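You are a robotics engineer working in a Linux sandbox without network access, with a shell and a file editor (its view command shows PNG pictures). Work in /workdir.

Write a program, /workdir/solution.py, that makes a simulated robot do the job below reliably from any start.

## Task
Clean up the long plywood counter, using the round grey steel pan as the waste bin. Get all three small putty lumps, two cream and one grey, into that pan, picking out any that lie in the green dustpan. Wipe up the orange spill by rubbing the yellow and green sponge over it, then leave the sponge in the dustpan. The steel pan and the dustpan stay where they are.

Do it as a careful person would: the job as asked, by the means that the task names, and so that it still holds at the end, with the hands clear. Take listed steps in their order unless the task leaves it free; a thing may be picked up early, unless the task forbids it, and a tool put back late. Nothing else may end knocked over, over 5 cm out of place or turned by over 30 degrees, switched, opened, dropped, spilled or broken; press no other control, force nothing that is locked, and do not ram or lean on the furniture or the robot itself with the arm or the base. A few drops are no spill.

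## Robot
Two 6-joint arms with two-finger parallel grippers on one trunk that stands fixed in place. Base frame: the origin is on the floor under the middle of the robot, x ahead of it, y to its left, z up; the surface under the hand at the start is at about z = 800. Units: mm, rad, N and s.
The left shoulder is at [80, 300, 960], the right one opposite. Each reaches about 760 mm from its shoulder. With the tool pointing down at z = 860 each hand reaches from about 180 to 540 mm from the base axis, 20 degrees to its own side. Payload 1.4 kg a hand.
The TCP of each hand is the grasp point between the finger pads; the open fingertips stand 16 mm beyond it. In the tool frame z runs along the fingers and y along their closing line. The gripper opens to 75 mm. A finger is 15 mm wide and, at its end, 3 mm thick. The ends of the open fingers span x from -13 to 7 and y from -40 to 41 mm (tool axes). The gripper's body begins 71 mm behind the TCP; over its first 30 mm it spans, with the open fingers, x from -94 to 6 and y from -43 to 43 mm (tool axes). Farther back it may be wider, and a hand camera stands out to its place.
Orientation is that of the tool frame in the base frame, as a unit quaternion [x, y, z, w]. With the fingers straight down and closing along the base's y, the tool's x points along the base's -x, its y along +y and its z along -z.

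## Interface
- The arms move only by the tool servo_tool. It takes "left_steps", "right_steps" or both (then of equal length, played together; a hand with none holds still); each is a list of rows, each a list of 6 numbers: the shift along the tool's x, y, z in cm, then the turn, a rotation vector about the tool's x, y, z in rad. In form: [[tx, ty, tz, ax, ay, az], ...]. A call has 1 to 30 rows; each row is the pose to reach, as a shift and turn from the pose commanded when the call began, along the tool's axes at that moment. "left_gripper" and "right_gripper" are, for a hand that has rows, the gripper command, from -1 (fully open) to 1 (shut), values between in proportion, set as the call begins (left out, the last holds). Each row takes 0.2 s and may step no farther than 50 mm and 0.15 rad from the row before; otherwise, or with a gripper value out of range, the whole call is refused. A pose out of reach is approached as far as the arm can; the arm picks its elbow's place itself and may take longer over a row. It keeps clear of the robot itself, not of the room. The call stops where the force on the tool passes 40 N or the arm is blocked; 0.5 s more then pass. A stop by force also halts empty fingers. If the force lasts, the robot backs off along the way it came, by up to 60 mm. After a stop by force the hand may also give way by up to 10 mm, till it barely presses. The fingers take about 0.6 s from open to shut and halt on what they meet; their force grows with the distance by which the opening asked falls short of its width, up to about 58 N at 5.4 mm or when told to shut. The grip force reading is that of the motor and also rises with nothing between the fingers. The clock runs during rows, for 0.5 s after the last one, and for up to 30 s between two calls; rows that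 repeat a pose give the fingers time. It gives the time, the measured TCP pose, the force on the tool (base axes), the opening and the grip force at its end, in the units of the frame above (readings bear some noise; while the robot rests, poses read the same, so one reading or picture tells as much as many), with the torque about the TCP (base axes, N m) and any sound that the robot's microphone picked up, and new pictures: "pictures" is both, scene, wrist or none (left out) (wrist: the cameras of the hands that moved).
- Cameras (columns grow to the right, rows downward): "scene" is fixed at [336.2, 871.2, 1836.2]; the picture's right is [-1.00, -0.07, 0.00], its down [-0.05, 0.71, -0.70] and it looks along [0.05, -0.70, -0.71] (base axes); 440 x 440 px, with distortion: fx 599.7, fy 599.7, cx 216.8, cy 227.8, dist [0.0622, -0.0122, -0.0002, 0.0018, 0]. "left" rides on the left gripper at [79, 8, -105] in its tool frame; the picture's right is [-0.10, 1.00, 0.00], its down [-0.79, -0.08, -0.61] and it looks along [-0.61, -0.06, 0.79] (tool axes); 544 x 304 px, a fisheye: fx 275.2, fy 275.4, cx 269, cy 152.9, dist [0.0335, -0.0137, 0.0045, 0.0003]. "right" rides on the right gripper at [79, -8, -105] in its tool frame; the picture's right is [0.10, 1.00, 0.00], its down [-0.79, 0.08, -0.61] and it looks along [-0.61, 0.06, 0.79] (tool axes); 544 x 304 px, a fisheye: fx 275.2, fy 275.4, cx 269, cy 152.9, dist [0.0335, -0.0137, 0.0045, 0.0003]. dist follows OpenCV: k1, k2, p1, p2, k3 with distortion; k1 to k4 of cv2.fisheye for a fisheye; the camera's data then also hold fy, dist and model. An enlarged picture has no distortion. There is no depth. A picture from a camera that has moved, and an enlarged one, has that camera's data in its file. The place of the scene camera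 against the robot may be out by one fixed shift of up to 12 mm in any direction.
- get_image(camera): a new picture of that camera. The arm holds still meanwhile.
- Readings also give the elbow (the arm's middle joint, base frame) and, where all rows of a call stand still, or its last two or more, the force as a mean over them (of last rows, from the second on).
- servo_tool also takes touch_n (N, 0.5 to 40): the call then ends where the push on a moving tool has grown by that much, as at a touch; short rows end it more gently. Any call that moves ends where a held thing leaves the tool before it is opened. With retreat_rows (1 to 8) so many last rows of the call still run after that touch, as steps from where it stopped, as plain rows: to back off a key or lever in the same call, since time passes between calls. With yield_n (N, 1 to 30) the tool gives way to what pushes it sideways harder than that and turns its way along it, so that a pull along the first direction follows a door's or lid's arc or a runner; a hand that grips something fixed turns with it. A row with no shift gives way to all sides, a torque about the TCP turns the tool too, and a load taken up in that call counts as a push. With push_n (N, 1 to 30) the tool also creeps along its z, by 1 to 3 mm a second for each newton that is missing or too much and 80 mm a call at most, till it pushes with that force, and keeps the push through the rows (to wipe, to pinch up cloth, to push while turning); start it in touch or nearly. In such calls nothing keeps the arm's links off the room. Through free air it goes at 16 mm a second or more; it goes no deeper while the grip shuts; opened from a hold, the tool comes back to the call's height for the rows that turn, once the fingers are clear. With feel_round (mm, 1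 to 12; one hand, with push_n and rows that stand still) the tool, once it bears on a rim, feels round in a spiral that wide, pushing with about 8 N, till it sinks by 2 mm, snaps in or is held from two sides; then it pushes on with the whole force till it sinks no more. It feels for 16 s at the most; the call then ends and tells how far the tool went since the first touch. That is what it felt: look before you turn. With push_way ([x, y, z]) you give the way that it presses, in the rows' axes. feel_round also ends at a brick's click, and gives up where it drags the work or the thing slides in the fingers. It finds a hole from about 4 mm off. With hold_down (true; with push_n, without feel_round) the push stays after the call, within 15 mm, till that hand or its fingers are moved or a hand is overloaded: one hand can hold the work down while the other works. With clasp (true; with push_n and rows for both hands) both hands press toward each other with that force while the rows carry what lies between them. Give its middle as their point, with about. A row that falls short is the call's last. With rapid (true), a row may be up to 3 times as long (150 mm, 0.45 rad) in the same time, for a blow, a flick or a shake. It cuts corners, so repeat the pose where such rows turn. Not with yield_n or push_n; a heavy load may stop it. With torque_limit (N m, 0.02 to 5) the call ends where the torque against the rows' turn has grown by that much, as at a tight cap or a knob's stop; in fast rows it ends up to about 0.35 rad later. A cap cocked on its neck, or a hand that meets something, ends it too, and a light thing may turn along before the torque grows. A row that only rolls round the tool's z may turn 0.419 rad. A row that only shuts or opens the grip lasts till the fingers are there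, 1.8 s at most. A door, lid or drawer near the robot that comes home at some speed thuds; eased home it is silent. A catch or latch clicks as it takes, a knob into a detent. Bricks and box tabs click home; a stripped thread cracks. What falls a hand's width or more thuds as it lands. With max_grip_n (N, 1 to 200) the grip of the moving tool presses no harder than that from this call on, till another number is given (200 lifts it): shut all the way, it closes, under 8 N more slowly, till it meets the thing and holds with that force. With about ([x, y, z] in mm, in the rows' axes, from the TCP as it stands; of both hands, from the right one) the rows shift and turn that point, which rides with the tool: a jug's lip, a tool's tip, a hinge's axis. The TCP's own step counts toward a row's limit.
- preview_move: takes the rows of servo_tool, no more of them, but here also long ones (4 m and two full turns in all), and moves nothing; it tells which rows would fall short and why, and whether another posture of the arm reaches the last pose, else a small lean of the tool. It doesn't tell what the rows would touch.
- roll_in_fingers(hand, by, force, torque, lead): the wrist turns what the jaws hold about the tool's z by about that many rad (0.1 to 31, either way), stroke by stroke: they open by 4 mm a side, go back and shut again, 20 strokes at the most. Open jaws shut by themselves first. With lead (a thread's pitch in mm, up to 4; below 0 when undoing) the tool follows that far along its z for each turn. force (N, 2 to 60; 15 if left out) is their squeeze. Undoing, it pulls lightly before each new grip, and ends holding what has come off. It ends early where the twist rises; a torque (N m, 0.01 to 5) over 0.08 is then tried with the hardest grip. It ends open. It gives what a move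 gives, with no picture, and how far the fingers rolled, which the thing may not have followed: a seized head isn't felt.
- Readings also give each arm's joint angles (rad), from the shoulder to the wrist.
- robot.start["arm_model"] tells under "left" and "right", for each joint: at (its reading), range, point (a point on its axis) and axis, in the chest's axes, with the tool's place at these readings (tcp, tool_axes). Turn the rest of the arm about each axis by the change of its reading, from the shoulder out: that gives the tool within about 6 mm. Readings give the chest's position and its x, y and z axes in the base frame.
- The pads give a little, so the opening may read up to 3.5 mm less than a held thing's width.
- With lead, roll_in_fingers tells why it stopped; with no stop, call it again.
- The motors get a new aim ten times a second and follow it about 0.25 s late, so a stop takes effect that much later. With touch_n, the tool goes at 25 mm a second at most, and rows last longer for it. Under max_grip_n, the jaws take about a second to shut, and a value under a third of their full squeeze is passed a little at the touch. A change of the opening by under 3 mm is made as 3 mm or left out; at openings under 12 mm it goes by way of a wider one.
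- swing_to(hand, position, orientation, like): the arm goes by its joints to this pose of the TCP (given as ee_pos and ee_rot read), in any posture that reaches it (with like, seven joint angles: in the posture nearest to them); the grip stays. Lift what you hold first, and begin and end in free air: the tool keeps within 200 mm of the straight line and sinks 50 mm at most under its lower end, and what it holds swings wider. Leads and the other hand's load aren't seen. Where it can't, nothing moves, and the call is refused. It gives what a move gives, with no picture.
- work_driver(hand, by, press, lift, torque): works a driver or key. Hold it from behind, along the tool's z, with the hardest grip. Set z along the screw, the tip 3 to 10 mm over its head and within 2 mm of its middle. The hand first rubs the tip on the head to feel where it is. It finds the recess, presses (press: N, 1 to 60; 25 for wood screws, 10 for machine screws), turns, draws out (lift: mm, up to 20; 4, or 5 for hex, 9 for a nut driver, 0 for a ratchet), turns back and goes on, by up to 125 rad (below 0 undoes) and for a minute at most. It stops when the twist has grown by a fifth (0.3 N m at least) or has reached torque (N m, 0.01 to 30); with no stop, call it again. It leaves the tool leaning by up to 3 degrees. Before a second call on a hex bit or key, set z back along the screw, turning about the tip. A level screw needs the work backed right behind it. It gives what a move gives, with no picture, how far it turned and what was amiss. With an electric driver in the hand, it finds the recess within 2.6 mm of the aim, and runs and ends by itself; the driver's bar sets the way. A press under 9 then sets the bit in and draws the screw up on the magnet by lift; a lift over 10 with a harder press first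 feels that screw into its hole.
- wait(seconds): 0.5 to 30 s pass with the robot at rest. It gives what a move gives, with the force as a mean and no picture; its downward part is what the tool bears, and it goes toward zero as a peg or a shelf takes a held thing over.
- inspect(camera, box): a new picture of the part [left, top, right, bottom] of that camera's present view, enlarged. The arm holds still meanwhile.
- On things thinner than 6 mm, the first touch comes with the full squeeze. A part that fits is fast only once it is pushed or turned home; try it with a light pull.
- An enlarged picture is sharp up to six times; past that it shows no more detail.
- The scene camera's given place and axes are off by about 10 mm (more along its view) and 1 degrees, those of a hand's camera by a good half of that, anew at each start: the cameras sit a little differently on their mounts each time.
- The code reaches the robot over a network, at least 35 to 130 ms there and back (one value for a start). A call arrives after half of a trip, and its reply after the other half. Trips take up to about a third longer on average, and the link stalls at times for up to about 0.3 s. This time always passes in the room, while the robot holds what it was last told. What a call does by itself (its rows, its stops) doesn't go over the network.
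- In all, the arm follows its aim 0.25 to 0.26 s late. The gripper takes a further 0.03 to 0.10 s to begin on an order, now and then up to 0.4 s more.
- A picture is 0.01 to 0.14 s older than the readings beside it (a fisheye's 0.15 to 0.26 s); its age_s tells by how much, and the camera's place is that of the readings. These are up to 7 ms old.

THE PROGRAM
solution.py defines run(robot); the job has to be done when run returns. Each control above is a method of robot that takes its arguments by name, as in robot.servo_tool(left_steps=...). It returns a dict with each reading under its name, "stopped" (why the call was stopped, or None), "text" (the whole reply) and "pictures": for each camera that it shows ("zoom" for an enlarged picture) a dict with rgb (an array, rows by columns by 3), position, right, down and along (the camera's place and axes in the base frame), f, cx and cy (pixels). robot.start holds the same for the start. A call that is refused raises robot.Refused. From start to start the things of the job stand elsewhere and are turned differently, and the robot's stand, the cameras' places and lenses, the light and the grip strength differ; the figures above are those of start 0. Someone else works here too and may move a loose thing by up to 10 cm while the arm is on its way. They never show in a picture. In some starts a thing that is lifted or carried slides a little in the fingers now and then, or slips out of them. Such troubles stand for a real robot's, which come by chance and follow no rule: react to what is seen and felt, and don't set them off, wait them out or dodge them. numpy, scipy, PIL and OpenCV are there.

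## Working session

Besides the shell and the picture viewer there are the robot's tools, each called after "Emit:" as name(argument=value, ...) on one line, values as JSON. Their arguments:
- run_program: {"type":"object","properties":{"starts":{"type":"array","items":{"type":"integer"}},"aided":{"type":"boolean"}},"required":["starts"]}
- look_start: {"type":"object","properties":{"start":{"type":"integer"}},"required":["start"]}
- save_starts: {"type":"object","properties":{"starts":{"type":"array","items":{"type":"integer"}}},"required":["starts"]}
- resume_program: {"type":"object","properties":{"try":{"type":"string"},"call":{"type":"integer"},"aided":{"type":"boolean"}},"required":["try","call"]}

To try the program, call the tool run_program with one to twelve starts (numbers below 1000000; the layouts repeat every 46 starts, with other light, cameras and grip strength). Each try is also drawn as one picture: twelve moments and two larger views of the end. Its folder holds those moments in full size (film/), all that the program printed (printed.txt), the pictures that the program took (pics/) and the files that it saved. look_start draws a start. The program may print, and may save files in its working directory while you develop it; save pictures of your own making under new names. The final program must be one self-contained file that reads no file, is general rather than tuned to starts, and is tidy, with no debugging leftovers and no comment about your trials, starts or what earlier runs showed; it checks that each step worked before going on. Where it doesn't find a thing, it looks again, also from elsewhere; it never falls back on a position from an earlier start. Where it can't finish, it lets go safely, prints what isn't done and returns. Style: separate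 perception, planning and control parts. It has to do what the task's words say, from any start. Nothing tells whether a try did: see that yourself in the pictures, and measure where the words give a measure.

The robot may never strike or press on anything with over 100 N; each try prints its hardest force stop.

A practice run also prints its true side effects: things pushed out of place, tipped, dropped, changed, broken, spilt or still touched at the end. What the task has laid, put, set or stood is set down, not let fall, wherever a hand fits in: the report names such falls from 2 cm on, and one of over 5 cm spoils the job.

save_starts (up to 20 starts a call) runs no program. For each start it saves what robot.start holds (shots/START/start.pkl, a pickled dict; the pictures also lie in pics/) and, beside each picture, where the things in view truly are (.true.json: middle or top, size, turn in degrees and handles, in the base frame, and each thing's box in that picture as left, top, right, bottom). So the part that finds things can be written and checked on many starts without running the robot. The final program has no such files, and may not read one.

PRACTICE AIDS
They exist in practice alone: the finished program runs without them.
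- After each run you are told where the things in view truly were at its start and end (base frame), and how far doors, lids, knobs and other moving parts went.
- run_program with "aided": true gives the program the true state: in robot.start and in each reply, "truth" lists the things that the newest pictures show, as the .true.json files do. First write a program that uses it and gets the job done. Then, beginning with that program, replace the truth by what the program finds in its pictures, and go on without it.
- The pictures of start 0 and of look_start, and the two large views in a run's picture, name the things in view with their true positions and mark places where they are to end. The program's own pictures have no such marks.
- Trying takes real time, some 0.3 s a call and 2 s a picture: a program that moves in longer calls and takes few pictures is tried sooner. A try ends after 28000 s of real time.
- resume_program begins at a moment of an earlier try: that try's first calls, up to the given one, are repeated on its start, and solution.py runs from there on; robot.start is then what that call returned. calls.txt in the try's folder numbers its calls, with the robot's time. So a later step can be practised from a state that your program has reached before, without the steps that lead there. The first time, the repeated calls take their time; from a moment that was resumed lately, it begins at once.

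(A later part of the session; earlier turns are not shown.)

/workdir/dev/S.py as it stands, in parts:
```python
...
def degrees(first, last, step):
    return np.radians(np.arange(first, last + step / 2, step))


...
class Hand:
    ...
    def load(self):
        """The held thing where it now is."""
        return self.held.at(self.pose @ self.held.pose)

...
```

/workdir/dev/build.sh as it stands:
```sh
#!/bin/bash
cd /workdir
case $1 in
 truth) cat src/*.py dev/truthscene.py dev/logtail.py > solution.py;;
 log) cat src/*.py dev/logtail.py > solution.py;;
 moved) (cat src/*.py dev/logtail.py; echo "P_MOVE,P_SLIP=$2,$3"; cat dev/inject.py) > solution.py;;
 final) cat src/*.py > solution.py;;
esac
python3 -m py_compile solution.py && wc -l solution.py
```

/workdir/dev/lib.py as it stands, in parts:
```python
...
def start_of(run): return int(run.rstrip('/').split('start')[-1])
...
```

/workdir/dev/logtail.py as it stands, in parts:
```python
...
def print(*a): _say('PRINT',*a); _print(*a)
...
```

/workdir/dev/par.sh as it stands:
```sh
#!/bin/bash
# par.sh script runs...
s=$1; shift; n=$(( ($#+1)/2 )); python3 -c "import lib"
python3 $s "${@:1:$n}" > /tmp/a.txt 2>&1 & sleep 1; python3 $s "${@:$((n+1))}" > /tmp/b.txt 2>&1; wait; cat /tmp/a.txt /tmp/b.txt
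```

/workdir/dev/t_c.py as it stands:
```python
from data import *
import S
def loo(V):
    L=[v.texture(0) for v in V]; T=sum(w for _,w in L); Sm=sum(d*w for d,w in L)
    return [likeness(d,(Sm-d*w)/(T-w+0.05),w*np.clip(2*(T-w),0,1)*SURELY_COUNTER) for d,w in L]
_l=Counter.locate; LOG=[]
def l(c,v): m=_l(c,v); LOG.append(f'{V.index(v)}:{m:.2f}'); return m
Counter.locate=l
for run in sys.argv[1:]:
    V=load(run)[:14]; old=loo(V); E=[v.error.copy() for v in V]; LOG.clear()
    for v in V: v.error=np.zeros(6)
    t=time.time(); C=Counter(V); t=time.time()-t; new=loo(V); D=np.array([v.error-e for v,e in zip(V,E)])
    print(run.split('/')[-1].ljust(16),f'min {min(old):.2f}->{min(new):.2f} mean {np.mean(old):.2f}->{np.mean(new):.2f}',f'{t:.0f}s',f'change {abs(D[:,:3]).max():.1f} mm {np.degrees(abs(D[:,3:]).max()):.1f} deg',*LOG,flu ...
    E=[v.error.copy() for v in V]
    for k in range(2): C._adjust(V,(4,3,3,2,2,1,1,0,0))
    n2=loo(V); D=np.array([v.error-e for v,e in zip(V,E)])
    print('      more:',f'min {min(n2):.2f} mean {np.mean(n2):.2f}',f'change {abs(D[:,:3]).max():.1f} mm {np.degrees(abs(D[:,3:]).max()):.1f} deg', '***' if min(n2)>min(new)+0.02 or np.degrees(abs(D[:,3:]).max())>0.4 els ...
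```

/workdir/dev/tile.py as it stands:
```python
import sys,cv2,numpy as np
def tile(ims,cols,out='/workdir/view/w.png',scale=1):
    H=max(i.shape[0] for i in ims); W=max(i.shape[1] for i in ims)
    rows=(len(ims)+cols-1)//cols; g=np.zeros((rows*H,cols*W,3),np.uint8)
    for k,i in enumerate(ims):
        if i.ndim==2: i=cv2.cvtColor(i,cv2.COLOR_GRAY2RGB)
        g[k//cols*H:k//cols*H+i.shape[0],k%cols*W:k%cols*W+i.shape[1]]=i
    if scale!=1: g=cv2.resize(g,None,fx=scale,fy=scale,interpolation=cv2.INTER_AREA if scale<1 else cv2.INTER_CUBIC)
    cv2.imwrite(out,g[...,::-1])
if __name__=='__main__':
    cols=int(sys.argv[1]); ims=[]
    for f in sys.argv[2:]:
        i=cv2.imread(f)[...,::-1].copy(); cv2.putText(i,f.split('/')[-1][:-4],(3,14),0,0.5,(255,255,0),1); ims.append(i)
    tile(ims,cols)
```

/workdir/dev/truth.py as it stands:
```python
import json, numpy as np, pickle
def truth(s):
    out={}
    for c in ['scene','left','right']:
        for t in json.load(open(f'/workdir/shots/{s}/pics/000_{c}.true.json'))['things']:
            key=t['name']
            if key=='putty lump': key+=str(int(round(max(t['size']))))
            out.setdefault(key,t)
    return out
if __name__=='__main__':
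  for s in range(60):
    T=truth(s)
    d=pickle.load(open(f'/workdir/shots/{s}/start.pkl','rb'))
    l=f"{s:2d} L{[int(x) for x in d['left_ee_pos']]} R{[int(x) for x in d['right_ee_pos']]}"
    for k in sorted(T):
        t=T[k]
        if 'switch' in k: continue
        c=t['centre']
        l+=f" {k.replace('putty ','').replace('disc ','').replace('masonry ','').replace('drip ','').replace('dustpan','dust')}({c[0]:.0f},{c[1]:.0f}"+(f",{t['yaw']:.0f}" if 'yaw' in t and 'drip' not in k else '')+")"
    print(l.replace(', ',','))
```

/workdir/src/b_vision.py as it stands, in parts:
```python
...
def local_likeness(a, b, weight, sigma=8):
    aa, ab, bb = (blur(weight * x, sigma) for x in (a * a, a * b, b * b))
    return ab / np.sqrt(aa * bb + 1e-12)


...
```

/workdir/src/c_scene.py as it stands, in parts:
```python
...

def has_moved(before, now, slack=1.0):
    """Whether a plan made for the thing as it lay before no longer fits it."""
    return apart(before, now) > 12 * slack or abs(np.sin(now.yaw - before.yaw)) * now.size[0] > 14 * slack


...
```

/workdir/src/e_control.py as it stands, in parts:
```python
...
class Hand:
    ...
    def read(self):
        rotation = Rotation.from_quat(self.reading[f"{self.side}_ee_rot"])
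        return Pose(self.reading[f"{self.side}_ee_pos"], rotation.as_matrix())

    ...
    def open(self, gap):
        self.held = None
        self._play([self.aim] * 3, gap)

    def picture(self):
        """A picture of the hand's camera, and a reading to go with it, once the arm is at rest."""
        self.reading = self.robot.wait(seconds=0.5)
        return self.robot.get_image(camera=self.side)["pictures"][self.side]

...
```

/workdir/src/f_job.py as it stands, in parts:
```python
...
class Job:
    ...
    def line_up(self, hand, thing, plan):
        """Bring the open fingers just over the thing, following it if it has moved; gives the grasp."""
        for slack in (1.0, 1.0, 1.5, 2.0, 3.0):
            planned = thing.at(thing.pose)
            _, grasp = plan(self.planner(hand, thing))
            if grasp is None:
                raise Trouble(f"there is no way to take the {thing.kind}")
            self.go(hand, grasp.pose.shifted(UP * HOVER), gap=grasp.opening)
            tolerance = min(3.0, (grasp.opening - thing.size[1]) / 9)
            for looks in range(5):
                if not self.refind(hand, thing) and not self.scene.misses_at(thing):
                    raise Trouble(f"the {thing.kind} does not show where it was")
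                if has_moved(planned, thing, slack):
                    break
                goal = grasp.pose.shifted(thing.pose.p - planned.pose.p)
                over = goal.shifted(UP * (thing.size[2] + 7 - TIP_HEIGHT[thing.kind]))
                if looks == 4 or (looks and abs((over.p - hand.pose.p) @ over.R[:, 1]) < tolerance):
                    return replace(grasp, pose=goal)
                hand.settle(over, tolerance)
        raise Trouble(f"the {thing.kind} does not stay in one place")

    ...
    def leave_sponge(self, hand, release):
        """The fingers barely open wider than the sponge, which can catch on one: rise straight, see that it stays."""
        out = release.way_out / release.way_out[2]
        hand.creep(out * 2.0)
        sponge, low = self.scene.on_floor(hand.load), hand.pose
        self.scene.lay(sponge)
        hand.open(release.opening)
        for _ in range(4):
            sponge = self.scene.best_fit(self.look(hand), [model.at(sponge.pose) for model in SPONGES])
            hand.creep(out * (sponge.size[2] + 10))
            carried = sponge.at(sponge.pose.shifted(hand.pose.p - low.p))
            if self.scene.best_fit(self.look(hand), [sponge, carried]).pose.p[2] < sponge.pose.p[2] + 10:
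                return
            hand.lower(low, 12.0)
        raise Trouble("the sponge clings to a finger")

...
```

```bash
cd /workdir; python3 - <<'EOF'
p='src/f_job.py'; s=open(p).read()
s=s.replace("for slack in (1.0, 1.0, 1.5, 2.0, 3.0):","for _ in range(5):").replace("has_moved(planned, thing, slack)","has_moved(planned, thing)")
open(p,'w').write(s)
p='src/e_control.py'; s=open(p).read()
s=s.replace('''        self.reading = self.robot.wait(seconds=0.5)
        return''','''        for _ in range(4):
            before, self.reading = self.read, self.robot.wait(seconds=0.5)
            if np.linalg.norm(self.read.p - before.p) < 2:
                break
        return''')
open(p,'w').write(s)
p='src/c_scene.py'; s=open(p).read()
s=s.replace("def has_moved(before, now, slack=1.0):","def has_moved(before, now):").replace("12 * slack","12").replace("14 * slack","14")
open(p,'w').write(s)
EOF
diff -r /tmp/src_bak_039 src | grep -v "^---" | head -150; awk 'length>120{print FILENAME": "FNR": "length}' src/*.py
```

```text
diff -r /tmp/src_bak_039/b_vision.py src/b_vision.py
203c203
<     def __init__(self, side):
>     def __init__(self, side, views=()):
204a205,207
>         for view in views:
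>             if view.side == side:
>                 self.add(view)
231c234
<     GOOD_MATCH = 0.55
>     GOOD_MATCH, SURE_MATCH = 0.55, 0.8
234,236c237,238
<         groups = [[view for view in views if view.side == side] for side in SIDES]
<         for group in groups:
<             self._adjust(group, (5, 5, 4, 3, 3, 2, 2, 1))
>         for side in SIDES:
>             self._adjust([view for view in views if view.side == side], (5, 5, 4, 3, 3, 2, 2, 1))
238,247c240,243
<         layers = [view.texture(0) for view in views]
<         total = sum(weight for _, weight in layers)
<         summed = sum(detail * weight for detail, weight in layers)
<         agreed = sum(weight * local_likeness(detail, (summed - detail * weight) / (total - weight + 0.05), weight)
<                      for detail, weight in layers)
<         self.pattern, agreement = summed / (total + 0.05), agreed / (total + 0.05)
<         wood, seen = np.sum([view.sample(GRID, view.wood, view.open) for view in views], axis=(0, 3))
<         wooden = GRID_X[ndimage.binary_opening(wood > 0.55 * (seen + 1), np.ones(9))]
<         self.front, self.back = wooden.min(initial=380.0), wooden.max(initial=780.0)
<         self.known = np.clip(2 * total, 0, 1) * (agreement > 0.3) * self.holds(GRID, 6)
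>         matches = self._draw(views)
>         ranked, trusted = [views[i] for i in np.argsort(matches)[::-1]], (matches > self.SURE_MATCH - 0.05).sum()
>         if len(views) / 2 <= trusted < len(views):
>             self._take_in(ranked[:trusted], ranked[trusted:])
255c251,263
<         guess = view.error.copy()
>         guess, best, found = view.error, -1.0, None
>         for rise in (0, -10, 10, -18, 18):
>             view.error = guess + [0, 0, rise, 0, 0, 0]
>             match = self._align(view, guess)
>             if match > best + 0.03:
>                 best, found = match, view.error
>             if best > self.SURE_MATCH:
>                 break
>         view.error = found if best >= self.GOOD_MATCH else guess
>         return best
> 
>     def _align(self, view, guess):
>         """Slide the view to the nearest match with the map, held lightly to the guess; tells how good that is."""
257c265
<         for sigma in (5, 4, 3, 2, 2, 1, 1, 0, 0):
>         for sigma in (5, 5, 4, 4, 3, 3, 2, 2, 1, 1, 0, 0):
266,269c274,299
<         match = likeness(detail, pattern, weight) if cells.sum() > 2000 else 0.0
<         if match < self.GOOD_MATCH:
<             view.error = guess
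<         return match
>         return likeness(detail, pattern, weight) if cells.sum() > 2000 else 0.0
> 
>     def _draw(self, views):
>         """Draw the map from the views; tells how well each of them matches the others."""
>         details, weights = map(np.array, zip(*[view.texture(0) for view in views]))
>         summed, total = (details * weights).sum(0), weights.sum(0)
>         layers = list(zip(details, (summed - details * weights) / (total - weights + 0.05), weights))
>         agreement = sum(weight * local_likeness(detail, rest, weight) for detail, rest, weight in layers) / (total + 0.05)
>         wood, seen = np.sum([view.sample(GRID, view.wood, view.open) for view in views], axis=(0, 3))
>         wooden = GRID_X[ndimage.binary_opening(wood > 0.55 * (seen + 1), np.ones(9))]
>         self.front, self.back = wooden.min(initial=380.0), wooden.max(initial=780.0)
>         self.pattern = summed / (total + 0.05)
>         self.known = np.clip(2 * total, 0, 1) * (agreement > 0.3) * self.holds(GRID, 6)
>         return np.array([likeness(detail, rest, weight * np.clip(2 * (total - weight), 0, 1) * SURELY_COUNTER)
>                          for detail, rest, weight in layers])
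> 
>     def _take_in(self, placed, strays):
>         """Place the views that match poorly anew, one by one, against the map of those that are placed."""
>         self._adjust(placed, (3, 2, 1))
>         for stray in strays:
>             self._draw(placed)
>             stray.error = Misreading(stray.side, placed).at(stray.read)
>             if self.locate(stray) >= self.GOOD_MATCH:
>                 placed.append(stray)
>         self._adjust(placed, (2, 1, 1, 0, 0))
>         self._draw(placed)
diff -r /tmp/src_bak_039/c_scene.py src/c_scene.py
165a166,171
>     def fullness(self, thing):
>         """How fully the thing has its look where it is put: 1 if it does, 0 if only in patches or at its edges."""
>         sights = [(weight, parts[0].mean()) for _, weight, parts, _ in self._sights(thing)]
>         level = sum(weight * on for weight, on in sights) / (sum(weight for weight, _ in sights) + 1e-6)
>         return ramp(level, 0.3, 0.95)
> 
374c380,383
<         likely = [find for find in finder.search(model, self.free, 8, count > 1) if find[0] > self.LIKELY[kind]]
>         finds = finder.search(model, self.free, 8, count > 1)
>         if kind == "grey lump":  # print on the wood and the edges of black things are somewhat grey too
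>             finds = [(contrast * finder.fullness(lump), lump) for contrast, lump in finds]
>         likely = [find for find in finds if find[0] > self.LIKELY[kind]]
diff -r /tmp/src_bak_039/e_control.py src/e_control.py
146c146,149
<         self.reading = self.robot.wait(seconds=0.5)
>         for _ in range(4):
>             before, self.reading = self.read, self.robot.wait(seconds=0.5)
>             if np.linalg.norm(self.read.p - before.p) < 2:
>                 break
diff -r /tmp/src_bak_039/f_job.py src/f_job.py
71,73c71
<             for view in views:
<                 if view.side == hand.side:
<                     hand.misreading.add(view)
>             hand.misreading = Misreading(hand.side, views)
src/b_vision.py: 281: 122
```

```bash
cd /workdir; python3 - <<'EOF'
p='src/b_vision.py'; s=open(p).read()
s=s.replace("GOOD_MATCH, SURE_MATCH = 0.55, 0.8","GOOD_MATCH, SURE_MATCH = 0.55, 0.78")
s=s.replace('''        ranked, trusted = [views[i] for i in np.argsort(matches)[::-1]], (matches > self.SURE_MATCH - 0.05).sum()
        if len(views) / 2 <= trusted < len(views):
''','''        ranked = [views[i] for i in np.argsort(-matches)]
        trusted = max((matches > self.SURE_MATCH).sum(), len(views) // 2)
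        if trusted < len(views):
''')
s=s.replace('''        agreement = sum(weight * local_likeness(detail, rest, weight) for detail, rest, weight in layers) / (total + 0.05)
''','''        agreed = sum(weight * local_likeness(detail, rest, weight) for detail, rest, weight in layers)
''')
s=s.replace('''        self.pattern = summed / (total + 0.05)
''','''        self.pattern, agreement = summed / (total + 0.05), agreed / (total + 0.05)
''')
open(p,'w').write(s)
EOF
awk 'length>120{print FILENAME": "FNR": "length}' src/*.py; cd dev; sed -i '/^    E=\[v.error.copy() for v in V\]$/,$d' t_c.py; ./par.sh t_c.py ../runs/{040_start28930,024_start318,022_start233,031_start352,033_start366,030_start339,024_start295,031_start340,031_start350,023_start257}; K=1.9 ./par.sh t_mc.py ../runs/024_start295:290 ../runs/040_start478:170 ../runs/031_start359:250 ../runs/030_start333:110 | cut -c1-220
```

```text
040_start28930   min -0.23->0.73 mean 0.72->0.89 21s change 5.3 mm 2.3 deg 10:0.77 9:0.64 8:0.88 1:0.92
024_start318     min -0.20->0.77 mean 0.73->0.90 19s change 9.9 mm 2.1 deg 10:0.80 9:0.69 8:0.91 1:0.94
022_start233     min 0.08->0.75 mean 0.78->0.87 18s change 4.1 mm 1.6 deg 10:0.78 8:0.91 9:0.74 1:0.92
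031_start352     min 0.60->0.83 mean 0.83->0.86 16s change 4.5 mm 1.5 deg 9:0.81 8:0.93
033_start366     min 0.69->0.87 mean 0.87->0.90 17s change 2.6 mm 2.0 deg 10:0.91 9:0.88
030_start339     min 0.72->0.72 mean 0.87->0.87 20s change 0.1 mm 0.0 deg 8:0.87 9:0.73
024_start295     min 0.74->0.74 mean 0.84->0.84 19s change 0.1 mm 0.0 deg 1:0.74 9:0.74 13:0.89
031_start340     min 0.73->0.73 mean 0.82->0.82 18s change 0.1 mm 0.0 deg 9:0.73 13:0.88 8:0.86
031_start350     min 0.76->0.76 mean 0.85->0.85 17s change 0.1 mm 0.0 deg 11:0.82 1:0.79 8:0.89
023_start257     min 0.77->0.77 mean 0.90->0.90 18s change 0.1 mm 0.0 deg 9:0.77
024_start295:290     rot [2.  1.9 1.9] [0.6 8.1 2.7] min 0.74->-0.13 mean 0.84->0.41 27s dz 16.8 tilt 8.2 8:0.17 10:-0.09 9:0.13 1:0.06 12:-0.13 11:0.01 13:0.15 ***
       0.90 0.02 0.90 0.87 0.87 0.79 0.78 0.88 -0.13 0.10 -0.07 -0.04 -0.12 -0.01
040_start478:170     rot [ 2.6  9.3 -3.5] [-2.7 -8.2  3.3] min 0.79->0.03 mean 0.87->0.61 24s dz 15.3 tilt 6.1 7:0.93 10:0.54 8:0.36 5:0.88 11:0.15 12:0.44 13:0.12 ***
       0.85 0.64 0.88 0.89 0.88 0.72 0.78 0.77 0.47 0.64 0.44 0.17 0.41 0.03
031_start359:250     rot [ 2.6 -6.5 -4.8] [-0.5 -3.3  3.1] min 0.78->0.70 mean 0.89->0.86 26s dz 4.5 tilt 1.3 5:0.91 9:0.72 7:0.89 10:0.66 12:0.64 13:0.68 11:0.82 ***
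       0.94 0.86 0.95 0.91 0.92 0.89 0.90 0.90 0.83 0.70 0.80 0.85 0.72 0.89
030_start333:110     rot [-2.8  2.4 -1. ] [-3.2  8.1  0.1] min 0.81->0.47 mean 0.91->0.86 22s dz 5.1 tilt 2.8 12:0.68 8:0.78 10:0.78 9:0.75 13:0.91 11:0.91 ***
       0.94 0.79 0.95 0.91 0.94 0.86 0.93 0.93 0.84 0.47 0.82 0.91 0.84 0.94
```

```bash
cd /workdir/dev; python3 - <<'EOF'
from lib import *
E={}
for f in sorted(glob.glob('../runs/*/views.pkl')):
    W=pickle.load(open(f,'rb')); s=start_of(f[:-10])
    if len(W)>=14: E[s]=np.degrees([W[2]['error'][3:],W[8]['error'][3:]])
A=np.vstack(list(E.values())); print(len(A),A.mean(0),A.std(0),abs(A).max(0)); n=np.linalg.norm(A,axis=1); print(np.percentile(n,[5,25,50,75,95,100])); print(np.sort(abs(A[:,1]))[-10:])
EOF
```

```text
166 [-0.1 -0.2 -0.5] [1.7 2.4 2.1] [4.9 6.2 5.8]
[1.2 2.3 3.3 4.3 5.7 6.5]
[4.8 4.8 4.9 5.  5.1 5.2 5.6 5.6 6.  6.2]
```

```bash
cd /workdir; dev/build.sh log; python3 -c "
import random
for lay in (42,3,6,11,27):
    s=random.randrange(1000,21000)*46+lay; print(lay,s)"
```

```text
1759 solution.py
42 157454
3 496435
6 288794
11 724373
27 785661
```

Emit:
run_program(starts=[28930,233,157454,496435,288794,724373,785661])

```text
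start 28930: the program ran to its end; ended at 572 s after 286 calls; force stops 0; side effects: none; picture: runs/041_start28930/film.png
truly, at the start (base frame, mm): putty lump middle [550.0, -320.0, 818.0], turned -90.0 degrees; drip pan middle [657.0, -50.0, 825.0], turned 46.0 degrees; putty lump middle [408.0, 140.0, 810.0], turned -162.0 degrees; putty lump middle [516.0, 180.0, 807.0], turned 173.0 degrees; sponge middle [404.0, -122.0, 816.0]; dustpan middle [512.0, -320.0, 832.0], turned 0.0 degrees; disc sander switch middle [476.0, 480.0, 871.0], slid to -0.0 (shut 0.0, open 12.0); disc sander middle [473.0, 486.0, 856.0], turned -58.0 degrees; masonry bit middle [770.0, 149.0, 805.0], turned -82.0 degrees
truly, at the end (base frame, mm): putty lump middle [677.0, -35.0, 818.0], turned -138.0 degrees; drip pan middle [659.0, -50.0, 825.0], turned 46.0 degrees; putty lump middle [620.0, -41.0, 814.0], turned -79.0 degrees; putty lump middle [683.0, -79.0, 811.0], turned -166.0 degrees; sponge middle [544.0, -325.0, 820.0]; dustpan middle [512.0, -320.0, 832.0], turned 0.0 degrees; disc sander switch middle [476.0, 480.0, 871.0], slid to -0.0 (shut 0.0, open 12.0); disc sander middle [473.0, 486.0, 856.0], turned -58.0 degrees; chalk line reel middle [423.0, 745.0, 813.0], turned -80.0 degrees
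truly, parts that move: disc sander switch slides from 0 (shut) to 12 (open) mm: -0 at the start, -0 to -0 on the way, -0 at the end
Done.

start 233: the program ran to its end; ended at 585 s after 287 calls; force stops 0; side effects: none; picture: runs/041_start233/film.png
truly, at the start (base frame, mm): putty lump middle [500.0, -320.0, 818.0], turned -90.0 degrees; drip pan middle [592.0, -34.0, 825.0], turned -44.0 degrees; putty lump middle [437.0, 159.0, 810.0], turned 83.0 degrees; putty lump middle [341.0, 97.0, 807.0], turned -44.0 degrees; sponge middle [416.0, -110.0, 816.0]; dustpan middle [462.0, -320.0, 832.0], turned 0.0 degrees; disc sander switch middle [426.0, 480.0, 871.0], slid to -0.0 (shut 0.0, open 12.0); disc sander middle [423.0, 486.0, 856.0], turned -58.0 degrees; masonry bit middle [720.0, 149.0, 805.0], turned -82.0 degrees
truly, at the end (base frame, mm): putty lump middle [583.0, -48.0, 818.0], turned 16.0 degrees; drip pan middle [592.0, -34.0, 825.0], turned -45.0 degrees; putty lump middle [629.0, -45.0, 814.0], turned 105.0 degrees; putty lump middle [593.0, -10.0, 811.0], turned 88.0 degrees; sponge middle [496.0, -324.0, 820.0]; dustpan middle [462.0, -320.0, 832.0], turned 0.0 degrees; disc sander switch middle [426.0, 480.0, 871.0], slid to -0.0 (shut 0.0, open 12.0); disc sander middle [423.0, 486.0, 856.0], turned -58.0 degrees; chalk line reel middle [373.0, 745.0, 813.0], turned -80.0 degrees
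truly, parts that move: disc sander switch slides from 0 (shut) to 12 (open) mm: -0 at the start, -0 to -0 on the way, -0 at the end
Done.

start 157454: the program ran to its end; ended at 584 s after 285 calls; force stops 0; side effects: none; picture: runs/041_start157454/film.png
truly, at the start (base frame, mm): putty lump middle [550.0, -320.0, 818.0], turned -90.0 degrees; drip pan middle [657.0, -50.0, 825.0], turned 46.0 degrees; putty lump middle [408.0, 140.0, 810.0], turned -162.0 degrees; putty lump middle [516.0, 180.0, 807.0], turned 173.0 degrees; sponge middle [404.0, -122.0, 816.0]; dustpan middle [512.0, -320.0, 832.0], turned 0.0 degrees; disc sander switch middle [476.0, 480.0, 871.0], slid to -0.0 (shut 0.0, open 12.0); disc sander middle [473.0, 486.0, 856.0], turned -58.0 degrees; masonry bit middle [770.0, 149.0, 805.0], turned -82.0 degrees
truly, at the end (base frame, mm): putty lump middle [673.0, -40.0, 818.0], turned -126.0 degrees; drip pan middle [658.0, -50.0, 825.0], turned 46.0 degrees; putty lump middle [629.0, -41.0, 814.0], turned -146.0 degrees; putty lump middle [681.0, -79.0, 811.0], turned 180.0 degrees; sponge middle [552.0, -322.0, 820.0]; dustpan middle [512.0, -320.0, 832.0], turned 0.0 degrees; disc sander switch middle [476.0, 480.0, 871.0], slid to -0.0 (shut 0.0, open 12.0); disc sander middle [473.0, 486.0, 856.0], turned -58.0 degrees; chalk line reel middle [423.0, 745.0, 813.0], turned -80.0 degrees
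truly, parts that move: disc sander switch slides from 0 (shut) to 12 (open) mm: -0 at the start, -0 to -0 on the way, -0 at the end
Done.

start 496435: the program ran to its end; ended at 590 s after 286 calls; force stops 0; side effects: none; picture: runs/041_start496435/film.png
truly, at the start (base frame, mm): putty lump middle [500.0, -320.0, 818.0], turned -90.0 degrees; drip pan middle [592.0, -34.0, 825.0], turned -44.0 degrees; putty lump middle [437.0, 159.0, 810.0], turned 83.0 degrees; putty lump middle [341.0, 97.0, 807.0], turned -44.0 degrees; sponge middle [416.0, -110.0, 816.0]; dustpan middle [462.0, -320.0, 832.0], turned 0.0 degrees; disc sander switch middle [426.0, 480.0, 871.0], slid to -0.0 (shut 0.0, open 12.0); disc sander middle [423.0, 486.0, 856.0], turned -58.0 degrees; masonry bit middle [720.0, 149.0, 805.0], turned -82.0 degrees
truly, at the end (base frame, mm): putty lump middle [594.0, -8.0, 818.0], turned 3.0 degrees; drip pan middle [592.0, -34.0, 825.0], turned -45.0 degrees; putty lump middle [615.0, -40.0, 814.0], turned 172.0 degrees; putty lump middle [599.0, -60.0, 811.0], turned -18.0 degrees; sponge middle [498.0, -323.0, 820.0]; dustpan middle [462.0, -320.0, 832.0], turned 0.0 degrees; disc sander switch middle [426.0, 480.0, 871.0], slid to -0.0 (shut 0.0, open 12.0); disc sander middle [423.0, 486.0, 856.0], turned -58.0 degrees; chalk line reel middle [373.0, 745.0, 813.0], turned -80.0 degrees
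truly, parts that move: disc sander switch slides from 0 (shut) to 12 (open) mm: -0 at the start, -0 to -0 on the way, -0 at the end
Done.

start 288794: the program ran to its end; ended at 604 s after 284 calls; force stops 0; side effects: none; picture: runs/041_start288794/film.png
truly, at the start (base frame, mm): putty lump middle [500.0, -320.0, 818.0], turned -90.0 degrees; drip pan middle [580.0, -52.0, 825.0], turned -174.0 degrees; putty lump middle [473.0, 213.0, 810.0], turned 131.0 degrees; putty lump middle [431.0, 282.0, 807.0], turned -40.0 degrees; sponge middle [388.0, -115.0, 816.0]; dustpan middle [462.0, -320.0, 832.0], turned 0.0 degrees; disc sander switch middle [426.0, 480.0, 871.0], slid to -0.0 (shut 0.0, open 12.0); disc sander middle [423.0, 486.0, 856.0], turned -58.0 degrees; masonry bit middle [720.0, 149.0, 805.0], turned -82.0 degrees
truly, at the end (base frame, mm): putty lump middle [600.0, -37.0, 818.0], turned 55.0 degrees; drip pan middle [581.0, -52.0, 825.0], turned -175.0 degrees; putty lump middle [560.0, -47.0, 814.0], turned 105.0 degrees; putty lump middle [620.0, -64.0, 811.0], turned 8.0 degrees; sponge middle [499.0, -321.0, 820.0]; dustpan middle [462.0, -320.0, 832.0], turned 0.0 degrees; disc sander switch middle [426.0, 480.0, 871.0], slid to -0.0 (shut 0.0, open 12.0); disc sander middle [423.0, 486.0, 856.0], turned -58.0 degrees; chalk line reel middle [373.0, 745.0, 813.0], turned -80.0 degrees
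truly, parts that move: disc sander switch slides from 0 (shut) to 12 (open) mm: -0 at the start, -0 to -0 on the way, -0 at the end
Done.

start 724373: the program ran to its end; ended at 584 s after 290 calls; force stops 0; side effects: none; picture: runs/041_start724373/film.png
truly, at the start (base frame, mm): putty lump middle [550.0, -320.0, 818.0], turned -90.0 degrees; drip pan middle [615.0, 30.0, 825.0], turned -1.0 degrees; putty lump middle [507.0, 137.0, 810.0], turned -99.0 degrees; putty lump middle [551.0, 212.0, 807.0], turned 81.0 degrees; sponge middle [428.0, -85.0, 816.0]; dustpan middle [512.0, -320.0, 832.0], turned 0.0 degrees; disc sander switch middle [476.0, 480.0, 871.0], slid to -0.0 (shut 0.0, open 12.0); disc sander middle [473.0, 486.0, 856.0], turned -58.0 degrees; masonry bit middle [770.0, 149.0, 805.0], turned -82.0 degrees
truly, at the end (base frame, mm): putty lump middle [620.0, 20.0, 818.0], turned -4.0 degrees; drip pan middle [615.0, 30.0, 825.0], turned -1.0 degrees; putty lump middle [626.0, 59.0, 814.0], turned 148.0 degrees; putty lump middle [662.0, 30.0, 811.0], turned 96.0 degrees; sponge middle [569.0, -321.0, 820.0]; dustpan middle [512.0, -320.0, 832.0], turned 0.0 degrees; disc sander switch middle [476.0, 480.0, 871.0], slid to -0.0 (shut 0.0, open 12.0); disc sander middle [473.0, 486.0, 856.0], turned -58.0 degrees; chalk line reel middle [423.0, 745.0, 813.0], turned -80.0 degrees
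truly, parts that move: disc sander switch slides from 0 (shut) to 12 (open) mm: -0 at the start, -0 to -0 on the way, -0 at the end
Done.

start 785661: the program ran to its end; ended at 584 s after 285 calls; force stops 0; side effects: none; picture: runs/041_start785661/film.png
truly, at the start (base frame, mm): putty lump middle [500.0, -320.0, 818.0], turned -90.0 degrees; drip pan middle [635.0, -52.0, 825.0], turned -78.0 degrees; putty lump middle [497.0, 246.0, 810.0], turned -13.0 degrees; putty lump middle [399.0, 251.0, 807.0], turned -103.0 degrees; sponge middle [420.0, -143.0, 816.0]; dustpan middle [462.0, -320.0, 832.0], turned 0.0 degrees; disc sander switch middle [426.0, 480.0, 871.0], slid to -0.0 (shut 0.0, open 12.0); disc sander middle [423.0, 486.0, 856.0], turned -58.0 degrees; masonry bit middle [720.0, 149.0, 805.0], turned -82.0 degrees
truly, at the end (base frame, mm): putty lump middle [651.0, -30.0, 827.0], turned 30.0 degrees; drip pan middle [635.0, -52.0, 825.0], turned -78.0 degrees; putty lump middle [662.0, -59.0, 814.0], turned -51.0 degrees; putty lump middle [622.0, -47.0, 811.0], turned -112.0 degrees; sponge middle [518.0, -321.0, 820.0]; dustpan middle [462.0, -320.0, 832.0], turned 0.0 degrees; disc sander switch middle [426.0, 480.0, 871.0], slid to -0.0 (shut 0.0, open 12.0); disc sander middle [423.0, 486.0, 856.0], turned -58.0 degrees; chalk line reel middle [373.0, 745.0, 813.0], turned -80.0 degrees
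truly, parts that move: disc sander switch slides from 0 (shut) to 12 (open) mm: -0 at the start, -0 to -0 on the way, -0 at the end
Done.
```

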